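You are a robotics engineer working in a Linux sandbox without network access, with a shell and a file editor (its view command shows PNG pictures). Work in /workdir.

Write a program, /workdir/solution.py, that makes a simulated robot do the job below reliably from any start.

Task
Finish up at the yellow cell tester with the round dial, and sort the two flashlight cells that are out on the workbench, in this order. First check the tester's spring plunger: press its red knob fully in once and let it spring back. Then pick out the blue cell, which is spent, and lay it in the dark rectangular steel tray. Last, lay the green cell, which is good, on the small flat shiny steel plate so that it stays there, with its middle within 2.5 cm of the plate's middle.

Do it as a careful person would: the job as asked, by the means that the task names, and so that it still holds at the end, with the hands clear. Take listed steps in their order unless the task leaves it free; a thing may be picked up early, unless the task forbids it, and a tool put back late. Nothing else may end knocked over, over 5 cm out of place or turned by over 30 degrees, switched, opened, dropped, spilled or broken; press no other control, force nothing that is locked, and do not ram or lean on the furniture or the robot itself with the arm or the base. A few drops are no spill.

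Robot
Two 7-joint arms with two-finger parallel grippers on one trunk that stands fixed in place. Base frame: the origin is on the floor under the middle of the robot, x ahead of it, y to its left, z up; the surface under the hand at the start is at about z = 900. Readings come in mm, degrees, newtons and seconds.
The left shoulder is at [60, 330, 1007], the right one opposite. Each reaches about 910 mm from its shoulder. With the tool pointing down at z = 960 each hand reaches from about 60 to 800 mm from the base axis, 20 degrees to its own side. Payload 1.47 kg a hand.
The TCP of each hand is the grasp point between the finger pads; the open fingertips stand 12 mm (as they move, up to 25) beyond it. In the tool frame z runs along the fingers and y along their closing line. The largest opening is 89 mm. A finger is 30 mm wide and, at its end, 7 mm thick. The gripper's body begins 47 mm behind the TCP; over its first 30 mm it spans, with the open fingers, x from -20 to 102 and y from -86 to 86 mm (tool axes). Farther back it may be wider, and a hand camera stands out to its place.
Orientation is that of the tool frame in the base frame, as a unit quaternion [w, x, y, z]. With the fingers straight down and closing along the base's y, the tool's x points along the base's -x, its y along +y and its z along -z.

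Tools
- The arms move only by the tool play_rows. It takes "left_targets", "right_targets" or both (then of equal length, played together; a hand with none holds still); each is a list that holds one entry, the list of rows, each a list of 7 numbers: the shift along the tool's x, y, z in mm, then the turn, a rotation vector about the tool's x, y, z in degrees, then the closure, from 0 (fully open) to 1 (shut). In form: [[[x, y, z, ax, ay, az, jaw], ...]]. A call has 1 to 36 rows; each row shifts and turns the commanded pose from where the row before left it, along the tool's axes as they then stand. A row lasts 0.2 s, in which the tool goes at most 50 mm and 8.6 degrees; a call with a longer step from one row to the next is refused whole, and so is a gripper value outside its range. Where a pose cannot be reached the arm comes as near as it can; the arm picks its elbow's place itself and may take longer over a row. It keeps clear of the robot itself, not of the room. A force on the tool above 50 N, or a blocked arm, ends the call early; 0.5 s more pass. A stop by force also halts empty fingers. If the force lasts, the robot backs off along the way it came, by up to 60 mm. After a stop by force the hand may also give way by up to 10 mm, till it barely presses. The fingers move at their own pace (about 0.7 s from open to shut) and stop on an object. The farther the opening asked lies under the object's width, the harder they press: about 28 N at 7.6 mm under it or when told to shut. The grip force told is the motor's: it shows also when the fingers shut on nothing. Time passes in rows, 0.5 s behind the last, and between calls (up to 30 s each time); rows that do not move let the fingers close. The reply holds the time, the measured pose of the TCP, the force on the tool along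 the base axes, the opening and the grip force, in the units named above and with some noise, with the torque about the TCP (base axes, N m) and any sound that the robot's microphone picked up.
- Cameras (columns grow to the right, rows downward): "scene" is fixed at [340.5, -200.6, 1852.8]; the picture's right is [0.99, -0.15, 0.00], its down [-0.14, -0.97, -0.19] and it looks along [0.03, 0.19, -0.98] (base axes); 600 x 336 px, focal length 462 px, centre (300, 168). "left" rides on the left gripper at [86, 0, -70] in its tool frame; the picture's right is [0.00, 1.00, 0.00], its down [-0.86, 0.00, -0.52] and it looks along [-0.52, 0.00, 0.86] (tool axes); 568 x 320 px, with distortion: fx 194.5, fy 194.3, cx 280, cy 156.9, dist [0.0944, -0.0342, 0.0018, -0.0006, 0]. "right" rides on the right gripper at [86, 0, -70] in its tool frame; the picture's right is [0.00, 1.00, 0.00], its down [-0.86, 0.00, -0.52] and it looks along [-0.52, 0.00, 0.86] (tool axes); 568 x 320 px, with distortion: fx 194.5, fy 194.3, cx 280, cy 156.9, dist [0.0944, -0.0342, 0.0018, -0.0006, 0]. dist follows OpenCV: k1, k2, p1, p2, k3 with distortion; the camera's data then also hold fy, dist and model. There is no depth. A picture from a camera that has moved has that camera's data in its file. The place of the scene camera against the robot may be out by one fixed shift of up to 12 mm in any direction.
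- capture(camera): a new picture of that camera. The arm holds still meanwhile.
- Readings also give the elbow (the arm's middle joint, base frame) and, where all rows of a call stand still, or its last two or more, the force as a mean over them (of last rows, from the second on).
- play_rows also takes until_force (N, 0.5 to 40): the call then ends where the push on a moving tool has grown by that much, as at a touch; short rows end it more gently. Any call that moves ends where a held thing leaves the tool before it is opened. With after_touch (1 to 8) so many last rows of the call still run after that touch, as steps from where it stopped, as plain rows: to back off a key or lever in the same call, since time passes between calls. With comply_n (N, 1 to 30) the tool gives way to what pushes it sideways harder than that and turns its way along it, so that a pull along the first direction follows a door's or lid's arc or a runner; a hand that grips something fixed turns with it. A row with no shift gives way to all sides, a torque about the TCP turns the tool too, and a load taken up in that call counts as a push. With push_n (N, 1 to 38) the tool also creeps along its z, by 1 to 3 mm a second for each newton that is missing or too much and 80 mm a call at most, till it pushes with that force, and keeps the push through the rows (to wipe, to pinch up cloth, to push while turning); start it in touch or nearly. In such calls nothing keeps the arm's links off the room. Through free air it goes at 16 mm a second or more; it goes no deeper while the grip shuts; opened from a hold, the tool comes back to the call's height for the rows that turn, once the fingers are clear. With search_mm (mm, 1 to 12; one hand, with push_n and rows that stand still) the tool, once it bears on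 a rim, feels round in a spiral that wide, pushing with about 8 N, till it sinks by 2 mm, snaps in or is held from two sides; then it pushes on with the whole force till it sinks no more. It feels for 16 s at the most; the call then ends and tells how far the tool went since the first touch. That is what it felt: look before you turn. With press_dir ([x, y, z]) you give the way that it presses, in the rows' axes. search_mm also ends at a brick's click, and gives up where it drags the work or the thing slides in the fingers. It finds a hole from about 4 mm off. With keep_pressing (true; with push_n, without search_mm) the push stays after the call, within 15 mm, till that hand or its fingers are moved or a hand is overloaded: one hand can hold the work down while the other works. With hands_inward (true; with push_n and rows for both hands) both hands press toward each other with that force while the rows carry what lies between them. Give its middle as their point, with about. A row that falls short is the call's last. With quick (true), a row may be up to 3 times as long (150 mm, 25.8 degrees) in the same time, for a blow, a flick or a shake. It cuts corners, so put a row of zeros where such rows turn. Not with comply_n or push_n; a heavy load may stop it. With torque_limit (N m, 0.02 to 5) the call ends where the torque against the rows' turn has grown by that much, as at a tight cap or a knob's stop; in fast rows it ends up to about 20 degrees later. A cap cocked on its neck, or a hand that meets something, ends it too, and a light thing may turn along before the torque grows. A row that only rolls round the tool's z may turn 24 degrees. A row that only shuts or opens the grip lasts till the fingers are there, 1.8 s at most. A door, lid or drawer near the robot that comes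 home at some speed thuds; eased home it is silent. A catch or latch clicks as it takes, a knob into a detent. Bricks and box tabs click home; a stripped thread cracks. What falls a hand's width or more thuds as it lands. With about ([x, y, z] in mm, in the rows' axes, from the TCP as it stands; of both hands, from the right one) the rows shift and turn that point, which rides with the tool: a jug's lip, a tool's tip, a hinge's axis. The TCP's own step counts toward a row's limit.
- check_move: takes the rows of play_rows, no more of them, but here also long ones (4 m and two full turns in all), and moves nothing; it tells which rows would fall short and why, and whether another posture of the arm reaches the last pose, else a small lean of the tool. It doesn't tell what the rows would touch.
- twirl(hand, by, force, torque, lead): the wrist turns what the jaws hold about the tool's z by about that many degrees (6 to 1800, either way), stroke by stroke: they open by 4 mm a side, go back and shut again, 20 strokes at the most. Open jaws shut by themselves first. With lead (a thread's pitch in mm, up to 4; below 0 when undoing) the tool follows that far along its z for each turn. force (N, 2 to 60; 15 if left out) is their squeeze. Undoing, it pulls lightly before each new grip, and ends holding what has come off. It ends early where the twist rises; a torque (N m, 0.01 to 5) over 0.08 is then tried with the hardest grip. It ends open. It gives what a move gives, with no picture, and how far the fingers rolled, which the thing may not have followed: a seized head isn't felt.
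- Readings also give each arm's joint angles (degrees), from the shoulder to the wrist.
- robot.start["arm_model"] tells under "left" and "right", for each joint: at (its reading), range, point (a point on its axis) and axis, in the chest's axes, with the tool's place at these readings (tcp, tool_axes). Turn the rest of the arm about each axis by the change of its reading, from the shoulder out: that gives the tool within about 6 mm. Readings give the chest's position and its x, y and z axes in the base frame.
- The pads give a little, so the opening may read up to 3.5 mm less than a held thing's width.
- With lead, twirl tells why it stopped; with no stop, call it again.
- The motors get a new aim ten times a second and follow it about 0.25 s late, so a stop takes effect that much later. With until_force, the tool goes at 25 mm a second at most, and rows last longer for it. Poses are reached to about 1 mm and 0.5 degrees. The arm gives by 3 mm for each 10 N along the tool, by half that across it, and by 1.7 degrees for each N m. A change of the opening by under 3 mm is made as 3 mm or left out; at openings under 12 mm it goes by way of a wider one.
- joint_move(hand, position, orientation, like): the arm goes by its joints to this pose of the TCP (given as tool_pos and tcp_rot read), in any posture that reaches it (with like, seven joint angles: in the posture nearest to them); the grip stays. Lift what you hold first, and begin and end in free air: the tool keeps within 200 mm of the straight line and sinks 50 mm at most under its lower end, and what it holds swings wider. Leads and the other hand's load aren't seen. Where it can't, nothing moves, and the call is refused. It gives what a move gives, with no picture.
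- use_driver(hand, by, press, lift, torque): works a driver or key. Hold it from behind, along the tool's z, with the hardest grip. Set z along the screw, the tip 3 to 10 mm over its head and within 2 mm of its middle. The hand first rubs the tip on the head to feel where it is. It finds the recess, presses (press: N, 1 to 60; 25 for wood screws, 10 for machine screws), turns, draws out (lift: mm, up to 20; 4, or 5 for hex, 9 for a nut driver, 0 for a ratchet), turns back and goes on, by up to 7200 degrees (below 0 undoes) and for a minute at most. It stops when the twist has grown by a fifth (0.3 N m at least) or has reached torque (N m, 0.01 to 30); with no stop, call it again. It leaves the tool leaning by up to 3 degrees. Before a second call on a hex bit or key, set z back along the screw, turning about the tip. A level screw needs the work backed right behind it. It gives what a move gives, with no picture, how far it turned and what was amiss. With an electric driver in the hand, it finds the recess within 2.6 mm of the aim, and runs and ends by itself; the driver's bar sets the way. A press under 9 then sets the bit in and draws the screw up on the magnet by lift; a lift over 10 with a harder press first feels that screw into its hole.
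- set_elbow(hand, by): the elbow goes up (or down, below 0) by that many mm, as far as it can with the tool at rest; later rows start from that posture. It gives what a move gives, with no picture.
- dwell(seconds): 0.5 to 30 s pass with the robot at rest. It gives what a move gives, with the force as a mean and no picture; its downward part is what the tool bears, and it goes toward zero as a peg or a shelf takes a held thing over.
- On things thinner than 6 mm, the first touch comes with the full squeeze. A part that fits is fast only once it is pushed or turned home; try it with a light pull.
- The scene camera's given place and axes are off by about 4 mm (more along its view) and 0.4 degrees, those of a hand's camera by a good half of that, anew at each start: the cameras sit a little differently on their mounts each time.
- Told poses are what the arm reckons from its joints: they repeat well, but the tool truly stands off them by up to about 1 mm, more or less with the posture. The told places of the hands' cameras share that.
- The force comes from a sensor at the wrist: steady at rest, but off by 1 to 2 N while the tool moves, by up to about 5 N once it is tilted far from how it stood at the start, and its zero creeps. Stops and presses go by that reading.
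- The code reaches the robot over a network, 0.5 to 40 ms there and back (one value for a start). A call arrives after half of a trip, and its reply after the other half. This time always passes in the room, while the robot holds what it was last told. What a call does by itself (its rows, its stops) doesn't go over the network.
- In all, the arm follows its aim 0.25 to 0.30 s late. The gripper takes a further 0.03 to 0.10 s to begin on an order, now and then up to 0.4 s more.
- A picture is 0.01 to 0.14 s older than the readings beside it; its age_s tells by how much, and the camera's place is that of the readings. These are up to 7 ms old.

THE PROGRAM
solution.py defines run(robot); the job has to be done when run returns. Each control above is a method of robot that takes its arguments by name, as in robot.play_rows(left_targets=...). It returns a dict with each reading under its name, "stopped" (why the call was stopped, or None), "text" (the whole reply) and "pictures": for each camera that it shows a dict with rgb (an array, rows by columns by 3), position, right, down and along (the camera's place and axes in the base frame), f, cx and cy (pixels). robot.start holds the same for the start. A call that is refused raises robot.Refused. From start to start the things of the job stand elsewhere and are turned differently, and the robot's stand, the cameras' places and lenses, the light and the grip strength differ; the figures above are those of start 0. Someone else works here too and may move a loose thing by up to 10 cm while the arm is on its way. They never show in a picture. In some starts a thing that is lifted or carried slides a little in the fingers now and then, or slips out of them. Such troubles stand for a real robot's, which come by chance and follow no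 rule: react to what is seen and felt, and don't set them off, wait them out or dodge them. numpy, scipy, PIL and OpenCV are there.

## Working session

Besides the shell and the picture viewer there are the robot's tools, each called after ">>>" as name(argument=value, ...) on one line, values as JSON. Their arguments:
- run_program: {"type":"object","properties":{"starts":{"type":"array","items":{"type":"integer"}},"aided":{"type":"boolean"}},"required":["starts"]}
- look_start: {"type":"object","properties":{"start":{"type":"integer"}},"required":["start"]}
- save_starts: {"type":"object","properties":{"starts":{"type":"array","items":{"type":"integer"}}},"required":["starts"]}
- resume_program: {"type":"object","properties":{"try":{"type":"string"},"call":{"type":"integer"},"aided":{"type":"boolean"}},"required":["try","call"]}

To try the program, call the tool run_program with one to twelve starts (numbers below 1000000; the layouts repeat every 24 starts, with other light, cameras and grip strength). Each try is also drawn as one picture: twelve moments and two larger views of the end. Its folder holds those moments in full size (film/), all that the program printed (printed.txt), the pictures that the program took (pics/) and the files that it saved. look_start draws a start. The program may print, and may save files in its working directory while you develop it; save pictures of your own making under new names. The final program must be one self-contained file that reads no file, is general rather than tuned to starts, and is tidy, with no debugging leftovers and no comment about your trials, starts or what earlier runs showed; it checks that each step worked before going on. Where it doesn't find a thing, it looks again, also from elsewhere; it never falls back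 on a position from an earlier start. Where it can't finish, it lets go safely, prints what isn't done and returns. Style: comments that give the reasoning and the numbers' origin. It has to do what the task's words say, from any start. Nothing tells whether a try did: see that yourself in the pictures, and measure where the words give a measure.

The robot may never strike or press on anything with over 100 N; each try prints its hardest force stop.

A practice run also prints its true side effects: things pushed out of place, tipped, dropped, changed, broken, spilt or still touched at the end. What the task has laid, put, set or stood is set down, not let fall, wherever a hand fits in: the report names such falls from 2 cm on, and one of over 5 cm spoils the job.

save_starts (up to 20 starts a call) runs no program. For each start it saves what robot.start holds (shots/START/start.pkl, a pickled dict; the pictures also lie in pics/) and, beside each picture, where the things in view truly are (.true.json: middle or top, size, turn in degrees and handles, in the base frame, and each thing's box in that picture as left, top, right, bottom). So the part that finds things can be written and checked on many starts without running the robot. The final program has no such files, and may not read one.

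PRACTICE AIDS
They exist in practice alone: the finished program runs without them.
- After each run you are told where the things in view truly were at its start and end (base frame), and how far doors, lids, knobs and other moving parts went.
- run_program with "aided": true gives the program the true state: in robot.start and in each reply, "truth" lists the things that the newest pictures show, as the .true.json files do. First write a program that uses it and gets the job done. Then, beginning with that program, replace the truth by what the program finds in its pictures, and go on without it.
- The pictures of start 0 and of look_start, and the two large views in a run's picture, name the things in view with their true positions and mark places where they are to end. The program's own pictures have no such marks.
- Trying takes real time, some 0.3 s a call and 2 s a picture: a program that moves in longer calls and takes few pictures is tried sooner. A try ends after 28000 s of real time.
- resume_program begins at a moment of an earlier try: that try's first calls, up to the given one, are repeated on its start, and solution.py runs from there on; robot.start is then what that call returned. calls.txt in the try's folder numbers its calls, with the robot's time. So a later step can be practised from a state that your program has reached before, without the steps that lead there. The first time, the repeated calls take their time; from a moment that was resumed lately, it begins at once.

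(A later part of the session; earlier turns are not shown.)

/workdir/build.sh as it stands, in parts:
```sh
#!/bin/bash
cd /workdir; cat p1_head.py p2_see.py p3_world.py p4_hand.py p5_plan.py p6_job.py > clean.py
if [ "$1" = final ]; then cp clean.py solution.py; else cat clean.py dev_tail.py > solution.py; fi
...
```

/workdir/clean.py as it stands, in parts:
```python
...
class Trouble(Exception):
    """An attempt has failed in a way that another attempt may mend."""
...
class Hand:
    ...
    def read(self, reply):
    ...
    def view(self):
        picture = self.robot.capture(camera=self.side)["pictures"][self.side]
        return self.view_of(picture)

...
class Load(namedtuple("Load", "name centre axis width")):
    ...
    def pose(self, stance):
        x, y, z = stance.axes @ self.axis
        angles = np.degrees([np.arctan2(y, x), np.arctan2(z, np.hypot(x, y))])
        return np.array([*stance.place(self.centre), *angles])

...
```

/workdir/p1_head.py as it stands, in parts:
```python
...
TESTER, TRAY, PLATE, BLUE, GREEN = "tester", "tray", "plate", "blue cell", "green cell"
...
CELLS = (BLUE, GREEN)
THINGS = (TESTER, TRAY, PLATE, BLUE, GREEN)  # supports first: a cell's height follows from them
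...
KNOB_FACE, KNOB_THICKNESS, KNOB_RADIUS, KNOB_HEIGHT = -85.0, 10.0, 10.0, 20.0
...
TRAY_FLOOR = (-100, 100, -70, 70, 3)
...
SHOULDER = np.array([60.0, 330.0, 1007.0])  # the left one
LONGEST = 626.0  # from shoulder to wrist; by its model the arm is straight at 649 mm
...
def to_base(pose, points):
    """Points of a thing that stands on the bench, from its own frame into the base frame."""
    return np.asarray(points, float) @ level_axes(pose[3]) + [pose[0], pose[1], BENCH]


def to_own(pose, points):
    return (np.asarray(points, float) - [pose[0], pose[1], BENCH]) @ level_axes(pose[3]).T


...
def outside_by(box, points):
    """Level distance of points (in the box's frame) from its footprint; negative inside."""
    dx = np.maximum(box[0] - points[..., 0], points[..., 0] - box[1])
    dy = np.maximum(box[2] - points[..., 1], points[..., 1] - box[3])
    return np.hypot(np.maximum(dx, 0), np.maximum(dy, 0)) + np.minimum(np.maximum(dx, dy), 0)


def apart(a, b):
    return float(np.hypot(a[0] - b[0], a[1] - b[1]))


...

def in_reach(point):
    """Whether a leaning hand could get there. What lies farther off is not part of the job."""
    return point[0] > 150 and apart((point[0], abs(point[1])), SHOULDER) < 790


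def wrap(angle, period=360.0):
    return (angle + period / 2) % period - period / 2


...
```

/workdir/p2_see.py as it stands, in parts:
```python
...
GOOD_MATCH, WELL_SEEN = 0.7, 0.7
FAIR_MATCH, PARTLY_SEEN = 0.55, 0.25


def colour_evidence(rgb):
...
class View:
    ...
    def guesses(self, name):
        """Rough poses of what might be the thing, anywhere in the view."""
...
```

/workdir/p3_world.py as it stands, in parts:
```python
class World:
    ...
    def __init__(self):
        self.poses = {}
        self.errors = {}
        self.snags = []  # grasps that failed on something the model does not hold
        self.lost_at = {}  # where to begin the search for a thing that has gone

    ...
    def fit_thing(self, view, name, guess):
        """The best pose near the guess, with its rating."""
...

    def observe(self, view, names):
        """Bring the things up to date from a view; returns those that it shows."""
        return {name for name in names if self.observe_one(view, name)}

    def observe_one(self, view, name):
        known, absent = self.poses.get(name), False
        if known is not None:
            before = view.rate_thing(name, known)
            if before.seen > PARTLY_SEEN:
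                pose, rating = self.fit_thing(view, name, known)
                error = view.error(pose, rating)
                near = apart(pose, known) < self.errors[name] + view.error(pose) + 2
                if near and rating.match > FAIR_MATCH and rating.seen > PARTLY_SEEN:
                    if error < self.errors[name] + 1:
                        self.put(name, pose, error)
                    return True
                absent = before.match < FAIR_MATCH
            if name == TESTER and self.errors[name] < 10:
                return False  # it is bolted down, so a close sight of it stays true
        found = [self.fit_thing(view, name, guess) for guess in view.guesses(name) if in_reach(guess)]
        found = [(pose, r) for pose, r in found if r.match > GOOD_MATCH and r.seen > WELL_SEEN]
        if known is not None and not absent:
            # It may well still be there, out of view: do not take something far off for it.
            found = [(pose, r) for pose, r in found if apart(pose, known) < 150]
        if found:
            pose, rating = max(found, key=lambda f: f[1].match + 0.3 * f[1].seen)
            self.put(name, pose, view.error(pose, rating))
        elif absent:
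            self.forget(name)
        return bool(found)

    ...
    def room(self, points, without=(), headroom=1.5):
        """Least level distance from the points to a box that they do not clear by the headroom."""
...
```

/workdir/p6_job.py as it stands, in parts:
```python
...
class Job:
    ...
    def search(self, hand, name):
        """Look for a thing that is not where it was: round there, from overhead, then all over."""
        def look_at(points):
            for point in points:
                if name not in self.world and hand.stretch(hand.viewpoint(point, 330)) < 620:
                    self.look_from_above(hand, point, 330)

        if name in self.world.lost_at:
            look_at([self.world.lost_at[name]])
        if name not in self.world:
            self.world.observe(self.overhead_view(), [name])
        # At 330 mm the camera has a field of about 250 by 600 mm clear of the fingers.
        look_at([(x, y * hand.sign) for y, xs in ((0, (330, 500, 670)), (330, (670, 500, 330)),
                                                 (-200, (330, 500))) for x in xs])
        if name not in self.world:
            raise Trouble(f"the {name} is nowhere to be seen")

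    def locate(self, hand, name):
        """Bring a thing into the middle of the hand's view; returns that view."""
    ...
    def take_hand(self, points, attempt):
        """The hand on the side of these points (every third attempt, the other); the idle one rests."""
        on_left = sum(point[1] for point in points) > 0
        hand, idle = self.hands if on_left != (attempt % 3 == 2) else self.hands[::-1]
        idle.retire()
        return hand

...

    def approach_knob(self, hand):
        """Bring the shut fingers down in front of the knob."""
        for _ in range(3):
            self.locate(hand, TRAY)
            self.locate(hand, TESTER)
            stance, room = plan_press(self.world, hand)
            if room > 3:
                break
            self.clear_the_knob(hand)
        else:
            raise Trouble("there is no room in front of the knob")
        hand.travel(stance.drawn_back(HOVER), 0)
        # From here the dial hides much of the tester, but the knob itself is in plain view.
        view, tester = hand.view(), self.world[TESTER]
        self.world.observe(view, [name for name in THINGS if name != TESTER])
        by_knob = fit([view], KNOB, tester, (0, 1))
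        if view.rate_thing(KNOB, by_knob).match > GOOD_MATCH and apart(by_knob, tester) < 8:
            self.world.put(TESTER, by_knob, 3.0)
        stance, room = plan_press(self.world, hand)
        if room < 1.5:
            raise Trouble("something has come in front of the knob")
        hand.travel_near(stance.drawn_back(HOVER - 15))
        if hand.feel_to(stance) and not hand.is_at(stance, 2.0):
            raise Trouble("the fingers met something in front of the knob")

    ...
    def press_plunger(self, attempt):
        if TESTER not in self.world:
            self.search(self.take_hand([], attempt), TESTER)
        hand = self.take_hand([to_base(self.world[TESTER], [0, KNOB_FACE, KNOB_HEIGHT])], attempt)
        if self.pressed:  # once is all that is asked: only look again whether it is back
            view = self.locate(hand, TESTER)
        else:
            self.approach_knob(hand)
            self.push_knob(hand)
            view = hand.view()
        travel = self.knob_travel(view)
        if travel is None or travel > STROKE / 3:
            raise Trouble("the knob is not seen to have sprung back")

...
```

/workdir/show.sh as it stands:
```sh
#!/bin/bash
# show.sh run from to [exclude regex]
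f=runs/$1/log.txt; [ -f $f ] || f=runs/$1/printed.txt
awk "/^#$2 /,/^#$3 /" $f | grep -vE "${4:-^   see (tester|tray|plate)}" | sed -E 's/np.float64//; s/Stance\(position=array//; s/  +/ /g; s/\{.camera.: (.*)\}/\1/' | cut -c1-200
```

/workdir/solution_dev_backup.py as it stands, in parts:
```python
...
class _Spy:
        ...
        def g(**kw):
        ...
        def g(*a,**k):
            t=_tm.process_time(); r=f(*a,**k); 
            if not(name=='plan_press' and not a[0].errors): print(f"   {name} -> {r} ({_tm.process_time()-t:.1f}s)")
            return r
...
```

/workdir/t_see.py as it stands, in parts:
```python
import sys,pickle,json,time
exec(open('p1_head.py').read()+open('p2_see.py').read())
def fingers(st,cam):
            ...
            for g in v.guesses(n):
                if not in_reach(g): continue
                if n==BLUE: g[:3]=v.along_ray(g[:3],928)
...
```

View /workdir/v/a.png

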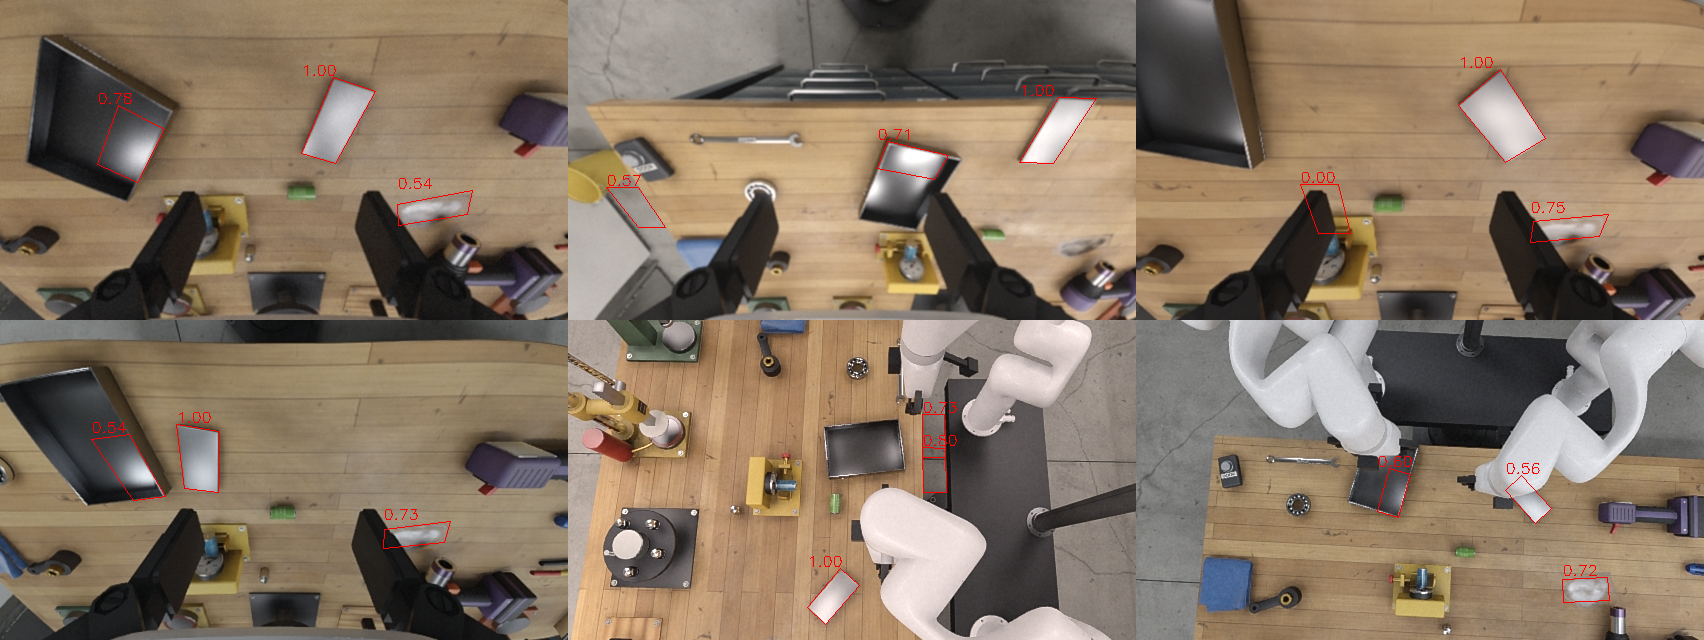

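```bash
cd /workdir && python3 - <<'E'
def sub(f,a,b,n=1):
    s=open(f).read(); assert a in s,(f,a); open(f,'w').write(s.replace(a,b,n))
sub('p2_see.py','''FAIR_MATCH, PARTLY_SEEN = 0.55, 0.25
''','''FAIR_MATCH, PARTLY_SEEN = 0.55, 0.25
CRISP_MATCH = 0.85  # for the plate: a stain or a highlight can be of its size, but lacks its outline
''')
sub('p3_world.py','''        self.snags = []''','''        self.needed = {name: CRISP_MATCH if name == PLATE else GOOD_MATCH for name in THINGS}
        self.snags = []''')
sub('p3_world.py','''        found = [self.fit_thing(view, name, guess) for guess in view.guesses(name) if in_reach(guess)]
        found = [(pose, r) for pose, r in found if r.match > GOOD_MATCH and r.seen > WELL_SEEN]
''','''        found = [self.fit_thing(view, name, guess) for guess in view.guesses(name)
                 if self.could_be(name, guess) and guess[0] > view.front]
        found = [(pose, r) for pose, r in found if r.match > self.needed[name] and r.seen > WELL_SEEN]
''')
sub('p3_world.py','''    def observe(self, view''','''    def could_be(self, name, pose):
        """What no leaning hand gets to is not part of the job; and what shines in the tray is no plate."""
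        if name == PLATE and TRAY in self and outside_by(TRAY_FLOOR, to_own(self[TRAY], pose[:3])) < 0:
            return False
        return pose[0] > 150 and apart((pose[0], abs(pose[1])), SHOULDER) < LONGEST + 165

    def observe(self, view''')
s=open('p1_head.py').read()
a=s.index('def in_reach'); b=s.index('def wrap(')
open('p1_head.py','w').write(s[:a]+s[b:])
sub('p6_job.py','''        if name not in self.world:
            raise Trouble(f"the {name} is nowhere''','''        if name not in self.world:
            self.world.needed[name] = max(self.world.needed[name] - 0.1, FAIR_MATCH)  # it may be half hidden
            raise Trouble(f"the {name} is nowhere''')
sub('p6_job.py','''            self.locate(hand, TRAY)
            self.locate(hand, TESTER)
''','''            self.locate(hand, TESTER)
            if TRAY not in self.world or self.world.room(knob[None], [TESTER, PLATE, *CELLS], 100) < 90:
                self.locate(hand, TRAY)  # it may be in the way
''')
sub('p6_job.py','''    def approach_knob(self, hand):''','''    def approach_knob(self, hand, knob):''')
sub('p6_job.py','''        hand = self.take_hand([to_base(self.world[TESTER], [0, KNOB_FACE, KNOB_HEIGHT])], attempt)
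''','''        knob = to_base(self.world[TESTER], [0, KNOB_FACE, KNOB_HEIGHT])
        hand = self.take_hand([knob], attempt)
''')
sub('p6_job.py','self.approach_knob(hand)','self.approach_knob(hand, knob)')
sub('t_see.py','if not in_reach(g): continue','if not (g[0]>150 and apart((g[0],abs(g[1])),SHOULDER)<790): continue')
E
./build.sh; ./show.sh 011_start22 52 80 "see (tester|tray|plate|blue)" | head -70
```

```text
1439 solution.py
#52 capture 'right' 
 see green cell True [500.6 44.2 912. 91.1 0. ] m1.00 s1.00 e2.9 ERR [-0.4 2.2 0. 1.1 0. ]
 plan_grasp -> Grasp(stance=([500.6, 44.2, 924.6]), yaw=(361.1276788542887), lean=0), opening=70, width=50.0, room=10.0) (1.1s)
#53 t=96.0 r 5r [500.8, 44.6, 954.8] F[0.2, 0.1, -0.1] w70.0 J[39, 21, 1, 90, 0, 67, -140] 
#54 t=99.0 r 12r feel [500.7, 45.2, 925.5] F[0.4, -0.1, -0.2] w70.0 J[39, 22, 1, 94, -1, 62, -140] 
#55 t=100.5 r 4r [500.7, 45.1, 925.6] F[0.1, -0.1, -0.2] w50.0 J[39, 22, 1, 94, -1, 62, -140] 
#56 t=102.1 r 5r [500.2, 44.8, 955.4] F[0.3, -0.1, -0.7] w50.0 J[38, 21, 1, 91, 0, 66, -140] 
 plan_release -> ([387.2, -98.7, 937.6]), yaw=(1.261357578734452), lean=np.float64(0.46083076817548607)) (0.0s)
 carrying_height -> 971.5999074345933 (0.0s)
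#57 t=103.3 r 3r [500.6, 44.9, 971.4] F[0.5, 0.0, -0.9] w50.0 J[38, 20, 2, 89, 0, 69, -140] 
#58 t=105.4 r 11r [408.8, -70.8, 972.5] F[0.1, -0.2, 0.1] w0.0 J[35, -7, 1, 123, 0, 62, -144] ['stopped in row 9 (right hand): the held thing left the tool; the commanded pose is now the measured one'
Trouble: the green cell slipped out of the fingers.
#59 t=107.0 r 5r [408.4, -70.8, 1035.2] F[0.2, -0.1, 0.0] w0.0 J[35, -8, 1, 115, 0, 73, -144] 
#60 t=108.1 r 3r [385.3, -99.2, 1069.6] F[0.1, 0.1, -0.1] w88.7 J[35, -15, 0, 116, 0, 79, -154] 
#61 capture 'right' 
 see green cell True [431.9 -37.5 912. 89.9 0. ] m1.00 s1.00 e3.7 ERR [-1.1 0.5 0. -0.1 0. ]
#62 t=110.2 r 4r [430.9, -37.5, 1069.6] F[0.0, -0.5, 0.0] w88.7 J[36, -1, 1, 101, 0, 79, -155] 
#63 capture 'right' 
 see green cell True [432.8 -36.7 912. 88.7 0. ] m1.00 s1.00 e3.5 ERR [-0.2 1.3 0. -1.3 0. ]
 plan_grasp -> Grasp(stance=([432.8, -36.7, 926.9]), yaw=(268.7311459629363), lean=0), opening=46, width=24.0, room=11.0) (1.1s)
#64 t=115.1 r 15r [432.3, -37.3, 1034.8] F[0.5, -0.4, 0.0] w46.1 J[34, 0, 3, 106, 0, 74, -50] 
#65 t=116.5 r 4r [432.3, -36.2, 991.5] F[0.3, -0.3, 0.0] w46.1 J[34, 0, 3, 112, 0, 67, -51] 
#66 capture 'right' 
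 see green cell True [434.4 -37. 912. 89.8 0. ] m0.98 s1.00 e2.9 ERR [ 1.4 1. 0. -0.2 0. ]
 plan_grasp -> Grasp(stance=([434.4, -37. , 926.9]), yaw=(269.7579553262698), lean=0), opening=46, width=24.0, room=11.0) (1.1s)
#67 t=121.5 r 5r [435.3, -37.2, 957.4] F[0.3, -0.1, -0.2] w46.1 J[34, 1, 3, 116, 0, 61, -51] 
#68 t=124.5 r 12r feel [433.5, -37.5, 926.3] F[0.1, -0.2, -0.2] w46.1 J[34, 3, 3, 119, 0, 56, -51] 
#69 t=126.3 r 4r [433.5, -37.4, 926.5] F[0.2, -0.3, -0.2] w0.0 J[34, 3, 3, 119, 0, 56, -51] 
#70 t=128.0 r 4r [433.5, -37.4, 926.5] F[0.2, -0.4, 0.0] w46.1 J[34, 3, 3, 119, 0, 56, -51] 
Trouble: the green cell is not between the fingers.
#71 t=130.0 r 7r [433.9, -37.3, 1035.3] F[0.4, 0.1, 0.3] w46.1 J[33, 0, 4, 106, 0, 74, -51] 
#72 t=133.0 r 12r [330.2, -360.7, 1178.8] F[0.7, -0.2, 0.0] w46.1 J[36, -40, -22, 111, -15, 105, -140] 
#73 t=136.6 l 15r [386.1, -97.0, 1069.5] F[0.1, 0.0, 0.3] w88.7 J[47, 12, 5, 85, -1, 83, -154] 
#74 capture 'left' 
 see green cell True [525.1 -3.8 912. 59.1 0. ] m0.95 s1.00 e4.0 ERR [-1.9 -0.8 0. -0.9 0. ]
#75 t=140.7 l 6r [523.4, -3.5, 1070.3] F[0.2, -0.2, 0.1] w88.7 J[36, 19, 0, 75, 0, 85, -155] 
#76 capture 'left' 
 see green cell True [524.7 -4. 912. 59.8 0. ] m1.00 s1.00 e3.5 ERR [-2.3 -1. 0. -0.2 0. ]
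 plan_grasp -> Grasp(stance=([521.3, -2. , 926.9]), yaw=(149.80440799392747), lean=-10), opening=70, width=50.0, room=8.50621103451737) (1.0s)
#77 t=147.9 l 23r [510.6, 4.5, 1034.7] F[0.4, -0.2, 0.1] w70.0 J[50, 7, -15, 100, 1, 62, 4] 
#78 t=149.2 l 4r [516.8, 0.3, 991.2] F[0.0, -0.1, 0.2] w70.0 J[49, 10, -14, 103, 2, 56, 4] 
#79 capture 'left' 
 see green cell True [528.9 -3.5 912. 59.5 0. ] m1.00 s1.00 e2.9 ERR [ 1.9 -0.5 0. -0.5 0. ]
 plan_grasp -> Grasp(stance=([522. , 0.5, 926.9]), yaw=(149.45507678751386), lean=-10), opening=70, width=50.0, room=8.937346963827494) (1.1s)
#80 t=153.3 l 5r [517.8, 3.5, 956.7] F[0.2, 0.0, 0.5] w70.0 J[49, 11, -14, 107, 2, 51, 3] 
```

>>> run_program(starts=[10,2,3,4,5,7,8,11], aided=true)

```text
start 10: the program ran to its end; ended at 1163 s after 652 calls; force stops 0; side effects: none; picture: runs/012_start10/film.png
truly, at the start (base frame, mm): cell tester plunger middle [580.0, -77.0, 920.0], slid to -0.0 (shut 0.0, open 12.0); loose blue cell middle [572.0, -10.0, 928.0], turned -180.0 degrees; steel parts dish middle [279.0, -67.0, 915.0], turned -2.0 degrees; loose green cell middle [443.0, 24.0, 912.0], turned 90.0 degrees; steel plate middle [503.0, 203.0, 906.0], turned 30.0 degrees; dry wheel bearing middle [400.0, -350.0, 909.0], turned 90.0 degrees; thirteen millimetre wrench middle [280.0, -350.0, 902.0], turned 90.0 degrees; work light switch middle [421.0, 479.0, 933.0], turned to -24.0 degrees (shut -24.0, open 24.0); hub lug nut middle [700.0, 101.0, 917.0], turned 90.0 degrees; idler arm bushing middle [640.0, -350.0, 928.0], slid to 0.0 (shut 0.0, open 12.0); door remote door button middle [309.0, -543.0, 926.0], slid to -0.0 (shut 0.0, open 5.0); door remote middle [320.0, -540.0, 910.0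], turned 105.0 degrees; idler arm middle [655.0, -389.0, 915.0], turned -70.0 degrees; work light middle [380.0, 550.0, 933.0], turned -180.0 degrees
truly, at the end (base frame, mm): cell tester plunger middle [580.0, -77.0, 920.0], slid to -0.0 (shut 0.0, open 12.0); loose blue cell middle [406.0, -52.0, 912.0], turned 158.0 degrees; steel parts dish middle [279.0, -67.0, 915.0], turned -2.0 degrees; loose green cell middle [443.0, 24.0, 912.0], turned 90.0 degrees; steel plate middle [503.0, 203.0, 906.0], turned 30.0 degrees; dry wheel bearing middle [400.0, -350.0, 909.0], turned 90.0 degrees; thirteen millimetre wrench middle [280.0, -350.0, 902.0], turned 90.0 degrees; door remote door button middle [309.0, -543.0, 926.0], slid to -0.0 (shut 0.0, open 5.0); work light middle [380.0, 550.0, 933.0], turned -180.0 degrees; door remote middle [320.0, -540.0, 910.0], turned 105.0 degrees; idler arm bushing middle [640.0, -350.0, 928.0], slid to 0.0 (shut 0.0, open 12.0); idler arm middle [655.0, -389.0, 915.0], turned -70.0 degrees; blue shop rag middle [615.0, -518.0, 912.0], its own corners [[668.0, -581.0, 903.0], [673.0, -571.0, 909.0], [689.0, -561.0, 910.0], [668.0, -580.0, 919.0]], 29% lying open
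truly, parts that move: cell tester plunger slides from 0 (shut) to 12 (open) mm: -0 at the start, -0 to 12 on the way, -0 at the end; work light switch turns from -24 (shut) to 24 (open) degrees: -24 at the start, -24 to -24 on the way, -24 at the end; idler arm bushing slides from 0 (shut) to 12 (open) mm: 0 at the start, 0 to 0 on the way, 0 at the end; door remote door button slides from 0 (shut) to 5 (open) mm: -0 at the start, -0 to -0 on the way, -0 at the end; bearing packer ram slides from 0 (shut) to 42 (open) mm: -0 at the start, -0 to -0 on the way, -0 at the end; bench cabinet right first drawer slides from 0 (shut) to 294 (open) mm: 0 at the start, 0 to 0 on the way, 0 at the end; bench cabinet middle first drawer slides from 0 (shut) to 294 (open) mm: 0 at the start, 0 to 0 on the way, 0 at the end; bench cabinet right second drawer slides from 0 (shut) to 294 (open) mm: 0 at the start, 0 to 0 on the way, 0 at the end
Trouble: the blue cell could not be set down on the tray.
Trouble: the blue cell could not be set down on the tray.
Trouble: the blue cell could not be set down on the tray.
Trouble: the blue cell could not be set down on the tray.
Trouble: the blue cell could not be set down on the tray.
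Trouble: the blue cell is not between the fingers.
Trouble: the blue cell could not be set down on the tray.
Trouble: the blue cell could not be set down on the tray.
Trouble: the tray cannot be made out from close by.
Not done: lay the blue cell in the tray; lay the green cell on the plate; see with the hands clear that both cells stay in place.

start 2: the program ran to its end; ended at 139 s after 80 calls; force stops 0; side effects: none; picture: runs/012_start2/film.png
truly, at the start (base frame, mm): cell tester plunger middle [580.0, -77.0, 920.0], slid to -0.0 (shut 0.0, open 12.0); loose blue cell middle [572.0, -10.0, 928.0], turned -180.0 degrees; steel parts dish middle [388.0, -123.0, 915.0], turned 128.0 degrees; loose green cell middle [551.0, 133.0, 912.0], turned 90.0 degrees; steel plate middle [491.0, 234.0, 906.0], turned 85.0 degrees; dry wheel bearing middle [400.0, -350.0, 909.0], turned 90.0 degrees; thirteen millimetre wrench middle [280.0, -350.0, 902.0], turned 90.0 degrees; work light switch middle [421.0, 479.0, 933.0], turned to -24.0 degrees (shut -24.0, open 24.0); idler arm bushing middle [640.0, -350.0, 928.0], slid to 0.0 (shut 0.0, open 12.0); door remote door button middle [309.0, -543.0, 926.0], slid to -0.0 (shut 0.0, open 5.0); door remote middle [320.0, -540.0, 910.0], turned 105.0 degrees; hub lug nut middle [700.0, 84.0, 917.0], turned 90.0 degrees; idler arm middle [655.0, -389.0, 915.0], turned -70.0 degrees; work light middle [380.0, 550.0, 933.0], turned -180.0 degrees
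truly, at the end (base frame, mm): cell tester plunger middle [580.0, -77.0, 920.0], slid to -0.0 (shut 0.0, open 12.0); loose blue cell middle [386.0, -124.0, 915.0], turned -179.0 degrees; steel parts dish middle [388.0, -123.0, 915.0], turned 128.0 degrees; loose green cell middle [492.0, 232.0, 924.0], turned 105.0 degrees; steel plate middle [491.0, 234.0, 906.0], turned 85.0 degrees; dry wheel bearing middle [400.0, -350.0, 909.0], turned 90.0 degrees; thirteen millimetre wrench middle [280.0, -350.0, 902.0], turned 90.0 degrees; work light switch middle [421.0, 479.0, 933.0], turned to -24.0 degrees (shut -24.0, open 24.0); work light middle [380.0, 550.0, 933.0], turned -180.0 degrees; door remote door button middle [309.0, -543.0, 926.0], slid to -0.0 (shut 0.0, open 5.0); door remote middle [320.0, -540.0, 910.0], turned 105.0 degrees; idler arm bushing middle [640.0, -350.0, 928.0], slid to 0.0 (shut 0.0, open 12.0); flat light pack middle [380.0, 676.0, 933.0], turned -180.0 degrees; idler arm middle [655.0, -389.0, 915.0], turned -70.0 degrees; blue shop rag middle [615.0, -518.0, 912.0], its own corners [[668.0, -581.0, 903.0], [673.0, -571.0, 909.0], [689.0, -561.0, 910.0], [668.0, -580.0, 919.0]], 29% lying open
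truly, parts that move: cell tester plunger slides from 0 (shut) to 12 (open) mm: -0 at the start, -0 to 12 on the way, -0 at the end; work light switch turns from -24 (shut) to 24 (open) degrees: -24 at the start, -24 to -24 on the way, -24 at the end; idler arm bushing slides from 0 (shut) to 12 (open) mm: 0 at the start, 0 to 0 on the way, 0 at the end; door remote door button slides from 0 (shut) to 5 (open) mm: -0 at the start, -0 to -0 on the way, -0 at the end; bearing packer ram slides from 0 (shut) to 42 (open) mm: -0 at the start, -0 to -0 on the way, -0 at the end; line winder crank turns from 0 (shut) to 360 (open) degrees: 0 at the start, 0 to 0 on the way, 0 at the end; heat gun trigger slides from 0 (shut) to 9 (open) mm: -0 at the start, -0 to -0 on the way, -0 at the end
Trouble: the green cell is no longer where it was seen.
Done.

start 3: the program ran to its end; ended at 120 s after 68 calls; force stops 0; side effects: none; picture: runs/012_start3/film.png
truly, at the start (base frame, mm): cell tester plunger middle [580.0, -177.0, 920.0], slid to -0.0 (shut 0.0, open 12.0); loose blue cell middle [572.0, -110.0, 928.0], turned -180.0 degrees; steel parts dish middle [325.0, -170.0, 915.0], turned 123.0 degrees; loose green cell middle [481.0, 19.0, 912.0], turned 90.0 degrees; steel plate middle [313.0, 28.0, 906.0], turned 171.0 degrees; thirteen millimetre wrench middle [280.0, -451.0, 902.0], turned 90.0 degrees; dry wheel bearing middle [400.0, -450.0, 909.0], turned 90.0 degrees; hub lug nut middle [734.0, 30.0, 917.0], turned 90.0 degrees; work light switch middle [421.0, 379.0, 933.0], turned to -24.0 degrees (shut -24.0, open 24.0)
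truly, at the end (base frame, mm): cell tester plunger middle [580.0, -177.0, 920.0], slid to -0.0 (shut 0.0, open 12.0); loose blue cell middle [321.0, -167.0, 915.0], turned 180.0 degrees; steel parts dish middle [325.0, -170.0, 915.0], turned 123.0 degrees; loose green cell middle [316.0, 27.0, 924.0], turned 90.0 degrees; steel plate middle [313.0, 28.0, 906.0], turned 171.0 degrees; work light switch middle [421.0, 379.0, 933.0], turned to -24.0 degrees (shut -24.0, open 24.0); work light middle [380.0, 450.0, 933.0], turned -180.0 degrees; thirteen millimetre wrench middle [280.0, -451.0, 902.0], turned 90.0 degrees; dry wheel bearing middle [400.0, -450.0, 909.0], turned 90.0 degrees; flat light pack middle [380.0, 575.0, 933.0], turned -180.0 degrees; door remote door button middle [308.0, -643.0, 926.0], slid to -0.0 (shut 0.0, open 5.0); door remote middle [320.0, -640.0, 910.0], turned 105.0 degrees; idler arm bushing middle [640.0, -450.0, 928.0], slid to 0.0 (shut 0.0, open 12.0); medium cross head screwdriver middle [520.0, 666.0, 913.0], turned 86.0 degrees; idler arm middle [654.0, -489.0, 915.0], turned -70.0 degrees
truly, parts that move: cell tester plunger slides from 0 (shut) to 12 (open) mm: -0 at the start, -0 to 12 on the way, -0 at the end; work light switch turns from -24 (shut) to 24 (open) degrees: -24 at the start, -24 to -24 on the way, -24 at the end; bench cabinet middle first drawer slides from 0 (shut) to 294 (open) mm: 0 at the start, 0 to 0 on the way, 0 at the end; bearing packer ram slides from 0 (shut) to 42 (open) mm: -0 at the start, -0 to -0 on the way, -0 at the end; idler arm bushing slides from 0 (shut) to 12 (open) mm: 0 at the start, 0 to 0 on the way, 0 at the end; bench cabinet right first drawer slides from 0 (shut) to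 294 (open) mm: 0 at the start, 0 to 0 on the way, 0 at the end; bench cabinet right second drawer slides from 0 (shut) to 294 (open) mm: 0 at the start, 0 to 0 on the way, 0 at the end; door remote door button slides from 0 (shut) to 5 (open) mm: -0 at the start, -0 to -0 on the way, -0 at the end
Done.

start 4: the program ran to its end; ended at 171 s after 96 calls; force stops 0; side effects: none; picture: runs/012_start4/film.png
truly, at the start (base frame, mm): cell tester plunger middle [630.0, -127.0, 920.0], slid to -0.0 (shut 0.0, open 12.0); loose blue cell middle [622.0, -60.0, 928.0], turned -180.0 degrees; steel parts dish middle [427.0, -164.0, 915.0], turned 97.0 degrees; loose green cell middle [498.0, -17.0, 912.0], turned 90.0 degrees; steel plate middle [493.0, 212.0, 906.0], turned 49.0 degrees; thirteen millimetre wrench middle [330.0, -401.0, 902.0], turned 90.0 degrees; dry wheel bearing middle [450.0, -400.0, 909.0], turned 90.0 degrees; work light switch middle [471.0, 429.0, 933.0], turned to -24.0 degrees (shut -24.0, open 24.0); work light middle [430.0, 500.0, 933.0], turned -180.0 degrees
truly, at the end (base frame, mm): cell tester plunger middle [630.0, -127.0, 920.0], slid to -0.0 (shut 0.0, open 12.0); loose blue cell middle [410.0, -167.0, 915.0], turned 180.0 degrees; steel parts dish middle [427.0, -164.0, 915.0], turned 97.0 degrees; loose green cell middle [496.0, 213.0, 924.0], turned 100.0 degrees; steel plate middle [493.0, 212.0, 906.0], turned 49.0 degrees; thirteen millimetre wrench middle [330.0, -401.0, 902.0], turned 90.0 degrees; work light switch middle [471.0, 429.0, 933.0], turned to -24.0 degrees (shut -24.0, open 24.0); work light middle [430.0, 500.0, 933.0], turned -180.0 degrees; dry wheel bearing middle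 [450.0, -400.0, 909.0], turned 90.0 degrees; door remote door button middle [358.0, -593.0, 926.0], slid to -0.0 (shut 0.0, open 5.0); door remote middle [370.0, -590.0, 910.0], turned 105.0 degrees; flat light pack middle [430.0, 625.0, 933.0], turned -180.0 degrees; idler arm bushing middle [690.0, -400.0, 928.0], slid to 0.0 (shut 0.0, open 12.0)
truly, parts that move: cell tester plunger slides from 0 (shut) to 12 (open) mm: -0 at the start, -0 to 12 on the way, -0 at the end; work light switch turns from -24 (shut) to 24 (open) degrees: -24 at the start, -24 to -24 on the way, -24 at the end; bearing packer ram slides from 0 (shut) to 42 (open) mm: -0 at the start, -0 to -0 on the way, -0 at the end; idler arm bushing slides from 0 (shut) to 12 (open) mm: 0 at the start, 0 to 0 on the way, 0 at the end; bench cabinet right first drawer slides from 0 (shut) to 294 (open) mm: 0 at the start, 0 to 0 on the way, 0 at the end; door remote door button slides from 0 (shut) to 5 (open) mm: -0 at the start, -0 to -0 on the way, -0 at the end; heat gun trigger slides from 0 (shut) to 9 (open) mm: -0 at the start, -0 to -0 on the way, -0 at the end
Trouble: the green cell is not between the fingers.
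Done.

start 5: the program ran to its end; ended at 144 s after 87 calls; force stops 0; side effects: none; picture: runs/012_start5/film.png
truly, at the start (base frame, mm): cell tester plunger middle [580.0, -127.0, 920.0], slid to -0.0 (shut 0.0, open 12.0); loose blue cell middle [572.0, -60.0, 928.0], turned -180.0 degrees; steel parts dish middle [346.0, -133.0, 915.0], turned -138.0 degrees; loose green cell middle [440.0, 129.0, 912.0], turned 90.0 degrees; steel plate middle [521.0, 144.0, 906.0], turned -98.0 degrees; thirteen millimetre wrench middle [280.0, -400.0, 902.0], turned 90.0 degrees; dry wheel bearing middle [400.0, -400.0, 909.0], turned 90.0 degrees; hub lug nut middle [632.0, 80.0, 917.0], turned 90.0 degrees; work light switch middle [421.0, 429.0, 933.0], turned to -24.0 degrees (shut -24.0, open 24.0)
truly, at the end (base frame, mm): cell tester plunger middle [580.0, -127.0, 920.0], slid to -0.0 (shut 0.0, open 12.0); loose blue cell middle [370.0, -146.0, 915.0], turned 157.0 degrees; steel parts dish middle [346.0, -133.0, 915.0], turned -138.0 degrees; loose green cell middle [525.0, 143.0, 924.0], turned 90.0 degrees; steel plate middle [521.0, 144.0, 906.0], turned -98.0 degrees; work light switch middle [421.0, 429.0, 933.0], turned to -24.0 degrees (shut -24.0, open 24.0); dry wheel bearing middle [400.0, -400.0, 909.0], turned 90.0 degrees; thirteen millimetre wrench middle [280.0, -400.0, 902.0], turned 90.0 degrees; work light middle [380.0, 500.0, 933.0], turned -180.0 degrees; door remote door button middle [309.0, -593.0, 926.0], slid to -0.0 (shut 0.0, open 5.0); door remote middle [320.0, -590.0, 910.0], turned 105.0 degrees; flat light pack middle [380.0, 626.0, 933.0], turned -180.0 degrees; idler arm bushing middle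 [640.0, -400.0, 928.0], slid to 0.0 (shut 0.0, open 12.0); idler arm middle [655.0, -439.0, 915.0], turned -70.0 degrees; blue shop rag middle [615.0, -568.0, 912.0], its own corners [[668.0, -631.0, 903.0], [673.0, -621.0, 909.0], [689.0, -611.0, 910.0], [668.0, -630.0, 919.0]], 29% lying open
truly, parts that move: cell tester plunger slides from 0 (shut) to 12 (open) mm: -0 at the start, -0 to 12 on the way, -0 at the end; work light switch turns from -24 (shut) to 24 (open) degrees: -24 at the start, -24 to -24 on the way, -24 at the end; bearing packer ram slides from 0 (shut) to 42 (open) mm: -0 at the start, -0 to -0 on the way, -0 at the end; idler arm bushing slides from 0 (shut) to 12 (open) mm: 0 at the start, 0 to 0 on the way, 0 at the end; door remote door button slides from 0 (shut) to 5 (open) mm: -0 at the start, -0 to -0 on the way, -0 at the end; line winder crank turns from 0 (shut) to 360 (open) degrees: 0 at the start, 0 to 0 on the way, 0 at the end; heat gun trigger slides from 0 (shut) to 9 (open) mm: -0 at the start, -0 to -0 on the way, -0 at the end
Trouble: the blue cell slipped out of the fingers.
Done.

start 7: the program ran to its end; ended at 187 s after 118 calls; force stops 0; side effects: none; picture: runs/012_start7/film.png
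truly, at the start (base frame, mm): cell tester plunger middle [580.0, -127.0, 920.0], slid to -0.0 (shut 0.0, open 12.0); loose blue cell middle [572.0, -60.0, 928.0], turned -180.0 degrees; steel parts dish middle [325.0, -213.0, 915.0], turned 81.0 degrees; loose green cell middle [438.0, -17.0, 912.0], turned 90.0 degrees; steel plate middle [348.0, 130.0, 906.0], turned 71.0 degrees; dry wheel bearing middle [400.0, -400.0, 909.0], turned 90.0 degrees; thirteen millimetre wrench middle [280.0, -400.0, 902.0], turned 90.0 degrees; hub lug nut middle [635.0, 80.0, 917.0], turned 90.0 degrees; work light switch middle [421.0, 429.0, 933.0], turned to -24.0 degrees (shut -24.0, open 24.0); bench cabinet right first drawer middle [393.0, -240.0, 743.0], slid to 0.0 (shut 0.0, open 294.0); idler arm bushing middle [640.0, -400.0, 928.0], slid to 0.0 (shut 0.0, open 12.0)
truly, at the end (base frame, mm): cell tester plunger middle [580.0, -127.0, 920.0], slid to -0.0 (shut 0.0, open 12.0); loose blue cell middle [354.0, -219.0, 915.0], turned 165.0 degrees; steel parts dish middle [325.0, -213.0, 915.0], turned 81.0 degrees; loose green cell middle [349.0, 130.0, 924.0], turned 90.0 degrees; steel plate middle [348.0, 130.0, 906.0], turned 71.0 degrees; work light switch middle [421.0, 429.0, 933.0], turned to -24.0 degrees (shut -24.0, open 24.0); dry wheel bearing middle [400.0, -400.0, 909.0], turned 90.0 degrees; thirteen millimetre wrench middle [280.0, -400.0, 902.0], turned 90.0 degrees; work light middle [380.0, 500.0, 933.0], turned -180.0 degrees; door remote door button middle [309.0, -593.0, 926.0], slid to -0.0 (shut 0.0, open 5.0); door remote middle [320.0, -590.0, 910.0], turned 105.0 degrees; flat light pack middle [380.0, 626.0, 933.0], turned -180.0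 degrees; idler arm bushing middle [640.0, -400.0, 928.0], slid to 0.0 (shut 0.0, open 12.0); idler arm middle [655.0, -439.0, 915.0], turned -70.0 degrees; bench cabinet middle first drawer middle [392.0, 391.0, 743.0], slid to 0.0 (shut 0.0, open 294.0); blue shop rag middle [615.0, -568.0, 912.0], its own corners [[668.0, -631.0, 903.0], [673.0, -621.0, 909.0], [689.0, -611.0, 910.0], [668.0, -630.0, 919.0]], 29% lying open
truly, parts that move: cell tester plunger slides from 0 (shut) to 12 (open) mm: -0 at the start, -0 to 12 on the way, -0 at the end; work light switch turns from -24 (shut) to 24 (open) degrees: -24 at the start, -24 to -24 on the way, -24 at the end; bench cabinet right first drawer slides from 0 (shut) to 294 (open) mm: 0 at the start, 0 to 0 on the way, 0 at the end; idler arm bushing slides from 0 (shut) to 12 (open) mm: 0 at the start, 0 to 0 on the way, 0 at the end; bench cabinet middle first drawer slides from 0 (shut) to 294 (open) mm: 0 at the start, 0 to 0 on the way, 0 at the end; bearing packer ram slides from 0 (shut) to 42 (open) mm: -0 at the start, -0 to -0 on the way, -0 at the end; door remote door button slides from 0 (shut) to 5 (open) mm: -0 at the start, -0 to -0 on the way, -0 at the end; bench cabinet right second drawer slides from 0 (shut) to 294 (open) mm: 0 at the start, 0 to 0 on the way, 0 at the end
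Trouble: the blue cell could not be set down on the tray.
Done.

start 8: the program ran to its end; ended at 137 s after 84 calls; force stops 0; side effects: none; picture: runs/012_start8/film.png
truly, at the start (base frame, mm): cell tester plunger middle [630.0, -77.0, 920.0], slid to -0.0 (shut 0.0, open 12.0); loose blue cell middle [622.0, -10.0, 928.0], turned -180.0 degrees; steel parts dish middle [483.0, -127.0, 915.0], turned 101.0 degrees; loose green cell middle [597.0, 168.0, 912.0], turned 90.0 degrees; steel plate middle [456.0, 268.0, 906.0], turned -106.0 degrees; thirteen millimetre wrench middle [330.0, -350.0, 902.0], turned 90.0 degrees; dry wheel bearing middle [450.0, -350.0, 909.0], turned 90.0 degrees; hub lug nut middle [694.0, 130.0, 917.0], turned 90.0 degrees; work light switch middle [471.0, 479.0, 933.0], turned to -24.0 degrees (shut -24.0, open 24.0)
truly, at the end (base frame, mm): cell tester plunger middle [630.0, -77.0, 920.0], slid to -0.0 (shut 0.0, open 12.0); loose blue cell middle [441.0, -81.0, 915.0], turned 180.0 degrees; steel parts dish middle [444.0, -85.0, 915.0], turned 101.0 degrees; loose green cell middle [460.0, 270.0, 924.0], turned 105.0 degrees; steel plate middle [456.0, 268.0, 906.0], turned -106.0 degrees; thirteen millimetre wrench middle [330.0, -350.0, 902.0], turned 90.0 degrees; dry wheel bearing middle [450.0, -350.0, 909.0], turned 90.0 degrees; work light switch middle [471.0, 479.0, 933.0], turned to -24.0 degrees (shut -24.0, open 24.0); door remote door button middle [359.0, -543.0, 926.0], slid to -0.0 (shut 0.0, open 5.0); work light middle [430.0, 550.0, 933.0], turned -180.0 degrees; door remote middle [370.0, -540.0, 910.0], turned 105.0 degrees; flat light pack middle [430.0, 676.0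, 933.0], turned -180.0 degrees; idler arm bushing middle [690.0, -350.0, 928.0], slid to 0.0 (shut 0.0, open 12.0)
truly, parts that move: cell tester plunger slides from 0 (shut) to 12 (open) mm: -0 at the start, -0 to 12 on the way, -0 at the end; work light switch turns from -24 (shut) to 24 (open) degrees: -24 at the start, -24 to -24 on the way, -24 at the end; idler arm bushing slides from 0 (shut) to 12 (open) mm: 0 at the start, 0 to 0 on the way, 0 at the end; bench cabinet right first drawer slides from 0 (shut) to 294 (open) mm: 0 at the start, 0 to 0 on the way, 0 at the end; bearing packer ram slides from 0 (shut) to 42 (open) mm: -0 at the start, -0 to -0 on the way, -0 at the end; door remote door button slides from 0 (shut) to 5 (open) mm: -0 at the start, -0 to -0 on the way, -0 at the end; heat gun trigger slides from 0 (shut) to 9 (open) mm: -0 at the start, -0 to -0 on the way, -0 at the end
Trouble: the green cell slipped out of the fingers.
Done.

start 11: the program ran to its end; ended at 271 s after 164 calls; force stops 0; side effects: parts dish was pushed out of place; picture: runs/012_start11/film.png
truly, at the start (base frame, mm): cell tester plunger middle [630.0, -177.0, 920.0], slid to -0.0 (shut 0.0, open 12.0); loose blue cell middle [622.0, -110.0, 928.0], turned -180.0 degrees; steel parts dish middle [355.0, -226.0, 915.0], turned 77.0 degrees; loose green cell middle [552.0, -1.0, 912.0], turned 90.0 degrees; steel plate middle [403.0, 162.0, 906.0], turned 43.0 degrees; thirteen millimetre wrench middle [330.0, -450.0, 902.0], turned 90.0 degrees; dry wheel bearing middle [450.0, -450.0, 909.0], turned 90.0 degrees; work light switch middle [471.0, 379.0, 933.0], turned to -24.0 degrees (shut -24.0, open 24.0); hub lug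 nut middle [750.0, -40.0, 917.0], turned 90.0 degrees; bench cabinet right first drawer middle [443.0, -290.0, 743.0], slid to 0.0 (shut 0.0, open 294.0); work light middle [430.0, 450.0, 933.0], turned -180.0 degrees
truly, at the end (base frame, mm): cell tester plunger middle [630.0, -177.0, 920.0], slid to -0.0 (shut 0.0, open 12.0); loose blue cell middle [293.0, -296.0, 915.0], turned 150.0 degrees; steel parts dish middle [299.0, -294.0, 915.0], turned 65.0 degrees; loose green cell middle [407.0, 162.0, 924.0], turned 95.0 degrees; steel plate middle [403.0, 162.0, 906.0], turned 43.0 degrees; work light middle [430.0, 450.0, 933.0], turned -180.0 degrees; work light switch middle [471.0, 379.0, 933.0], turned to -24.0 degrees (shut -24.0, open 24.0); thirteen millimetre wrench middle [318.0, -474.0, 903.0], turned 101.0 degrees; dry wheel bearing middle [450.0, -450.0, 909.0], turned 90.0 degrees; flat light pack middle [430.0, 576.0, 933.0], turned -180.0 degrees; door remote door button middle [359.0, -643.0, 926.0], slid to -0.0 (shut 0.0, open 5.0); door remote middle [370.0, -640.0, 910.0], turned 105.0 degrees; medium cross head screwdriver middle [569.0, 666.0, 913.0], turned 86.0 degrees; idler arm bushing middle [690.0, -450.0, 928.0], slid to 0.0 (shut 0.0, open 12.0)
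truly, parts that move: cell tester plunger slides from 0 (shut) to 12 (open) mm: -0 at the start, -0 to 12 on the way, -0 at the end; work light switch turns from -24 (shut) to 24 (open) degrees: -24 at the start, -24 to -24 on the way, -24 at the end; bench cabinet right first drawer slides from 0 (shut) to 294 (open) mm: 0 at the start, 0 to 0 on the way, 0 at the end; idler arm bushing slides from 0 (shut) to 12 (open) mm: 0 at the start, 0 to 0 on the way, 0 at the end; bearing packer ram slides from 0 (shut) to 42 (open) mm: -0 at the start, -0 to -0 on the way, -0 at the end; door remote door button slides from 0 (shut) to 5 (open) mm: -0 at the start, -0 to -0 on the way, -0 at the end; bearing packer lever turns from 0 (shut) to 100 (open) degrees: -0 at the start, -0 to -0 on the way, -0 at the end; arbor press ram slides from 0 (shut) to 40 (open) mm: -0 at the start, -0 to -0 on the way, -0 at the end
Trouble: the blue cell slipped out of the fingers.
Trouble: the green cell is not between the fingers.
Done.
```

```bash
cd /workdir; echo == 11; ./show.sh 012_start11 30 62 "see (tester|plate|green)" | cut -c1-190 | head -75
```

```text
== 11
#30 t=47.2 r 4r [570.9, -110.2, 973.1] F[0.3, 0.1, -0.7] w23.5 J[36, 17, -14, 94, 4, 69, -159] 
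 plan_release -> ([ 335.3, -225.2, 930.7]), yaw=(-0.34343262777230155), lean=np.float64(-0.11356019985471659)) (0.1s)
 carrying_height -> 973.6755874090561 (0.0s)
#31 t=50.9 r 15r [335.3, -224.5, 973.2] F[0.5, 1.5, -0.4] w23.5 J[36, -36, -12, 147, -8, 69, -150] 
#32 capture 'right' 
 see tray UNKNOWN
 load [ 354.5 -224.6 957.6 -0.5 -0.3] change [0. 0. 0. 0. 0.] m-0.30 s0.76 true [ 348. -225. 931. 3. 100.]
#33 t=55.0 r 5r [335.3, -225.4, 1035.5] F[0.0, 0.0, -0.6] w23.5 J[36, -37, -12, 137, -7, 79, -151] 
#34 t=57.1 r 8r [321.0, -221.5, 1159.7] F[0.1, 0.2, -0.7] w23.5 J[36, -34, -8, 115, -5, 99, -145] 
#35 capture 'right' 
 see tray UNKNOWN
#36 t=60.5 r 9r [329.1, -360.0, 1180.0] F[0.2, 0.0, -0.5] w23.5 J[28, -38, -19, 111, -11, 104, -145] 
#37 capture 'scene' 
 see tray UNKNOWN
#38 t=65.1 r 19r [300.7, -14.8, 1159.7] F[-0.1, 0.0, -0.8] w23.5 J[50, -13, 2, 98, 0, 94, -153] 
#39 capture 'right' 
 see tray UNKNOWN
#40 t=68.0 r 10r [467.0, -7.6, 1159.3] F[0.1, 0.2, -0.5] w23.5 J[41, 12, -4, 69, 0, 98, -153] 
#41 capture 'right' 
 see tray UNKNOWN
#42 t=69.8 r 4r [497.8, -10.1, 1194.1] F[0.1, 0.1, 0.1] w23.5 J[44, 2, -3, 82, -12, 78, -141] 
#43 capture 'right' 
 see tray UNKNOWN
#44 t=74.0 r 16r [583.6, -290.8, 1175.5] F[0.3, 0.1, -0.2] w23.5 J[24, 6, -19, 78, -3, 87, -149] 
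#45 capture 'right' 
 see tray UNKNOWN
#46 t=77.2 r 7r [468.8, -315.3, 1160.7] F[0.3, 0.1, -0.6] w23.5 J[23, -11, -18, 96, -3, 94, -149] 
#47 capture 'right' 
 see tray UNKNOWN
#48 t=80.2 r 10r [299.2, -315.4, 1160.3] F[0.3, 0.2, -0.3] w23.5 J[25, -42, -11, 119, -8, 103, -139] 
#49 capture 'right' 
 see tray True [ 297.2 -292.1 930. 154.5 0. ] m0.70 s1.00 e6.2 ERR [-1.8 1.9 0. -0.5 0. ]
#50 t=82.1 r 4r [274.1, -285.6, 1129.6] F[0.1, 0.0, -0.4] w23.5 J[28, -48, -8, 128, -6, 100, -142] 
#51 capture 'right' 
 see tray UNKNOWN
#52 t=83.8 r 3r [265.0, -282.5, 1160.5] F[0.2, 0.2, -0.5] w23.5 J[29, -47, -7, 122, -5, 105, -141] 
#53 capture 'right' 
 see tray UNKNOWN
#54 t=86.2 r 7r [329.3, -361.1, 1179.4] F[-0.2, 0.1, -0.6] w23.5 J[26, -37, -18, 111, -11, 104, -145] 
#55 capture 'scene' 
 see tray UNKNOWN
#56 t=90.8 r 19r [300.2, -13.9, 1159.9] F[0.3, -0.3, -0.6] w23.5 J[47, -13, 4, 99, 1, 94, -153] 
#57 capture 'right' 
 see tray UNKNOWN
#58 t=93.7 r 10r [467.0, -6.9, 1160.4] F[0.1, 0.4, -0.7] w23.5 J[39, 13, -1, 68, 0, 98, -153] 
#59 capture 'right' 
 see tray UNKNOWN
#60 t=95.5 r 4r [498.2, -9.9, 1193.6] F[0.3, 0.3, -0.1] w23.5 J[42, 2, 0, 82, -12, 79, -141] 
#61 capture 'right' 
 see tray UNKNOWN
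#62 t=99.8 r 16r [584.2, -290.6, 1176.5] F[0.4, 0.1, -0.4] w23.5 J[21, 6, -16, 77, -3, 87, -149] 
```

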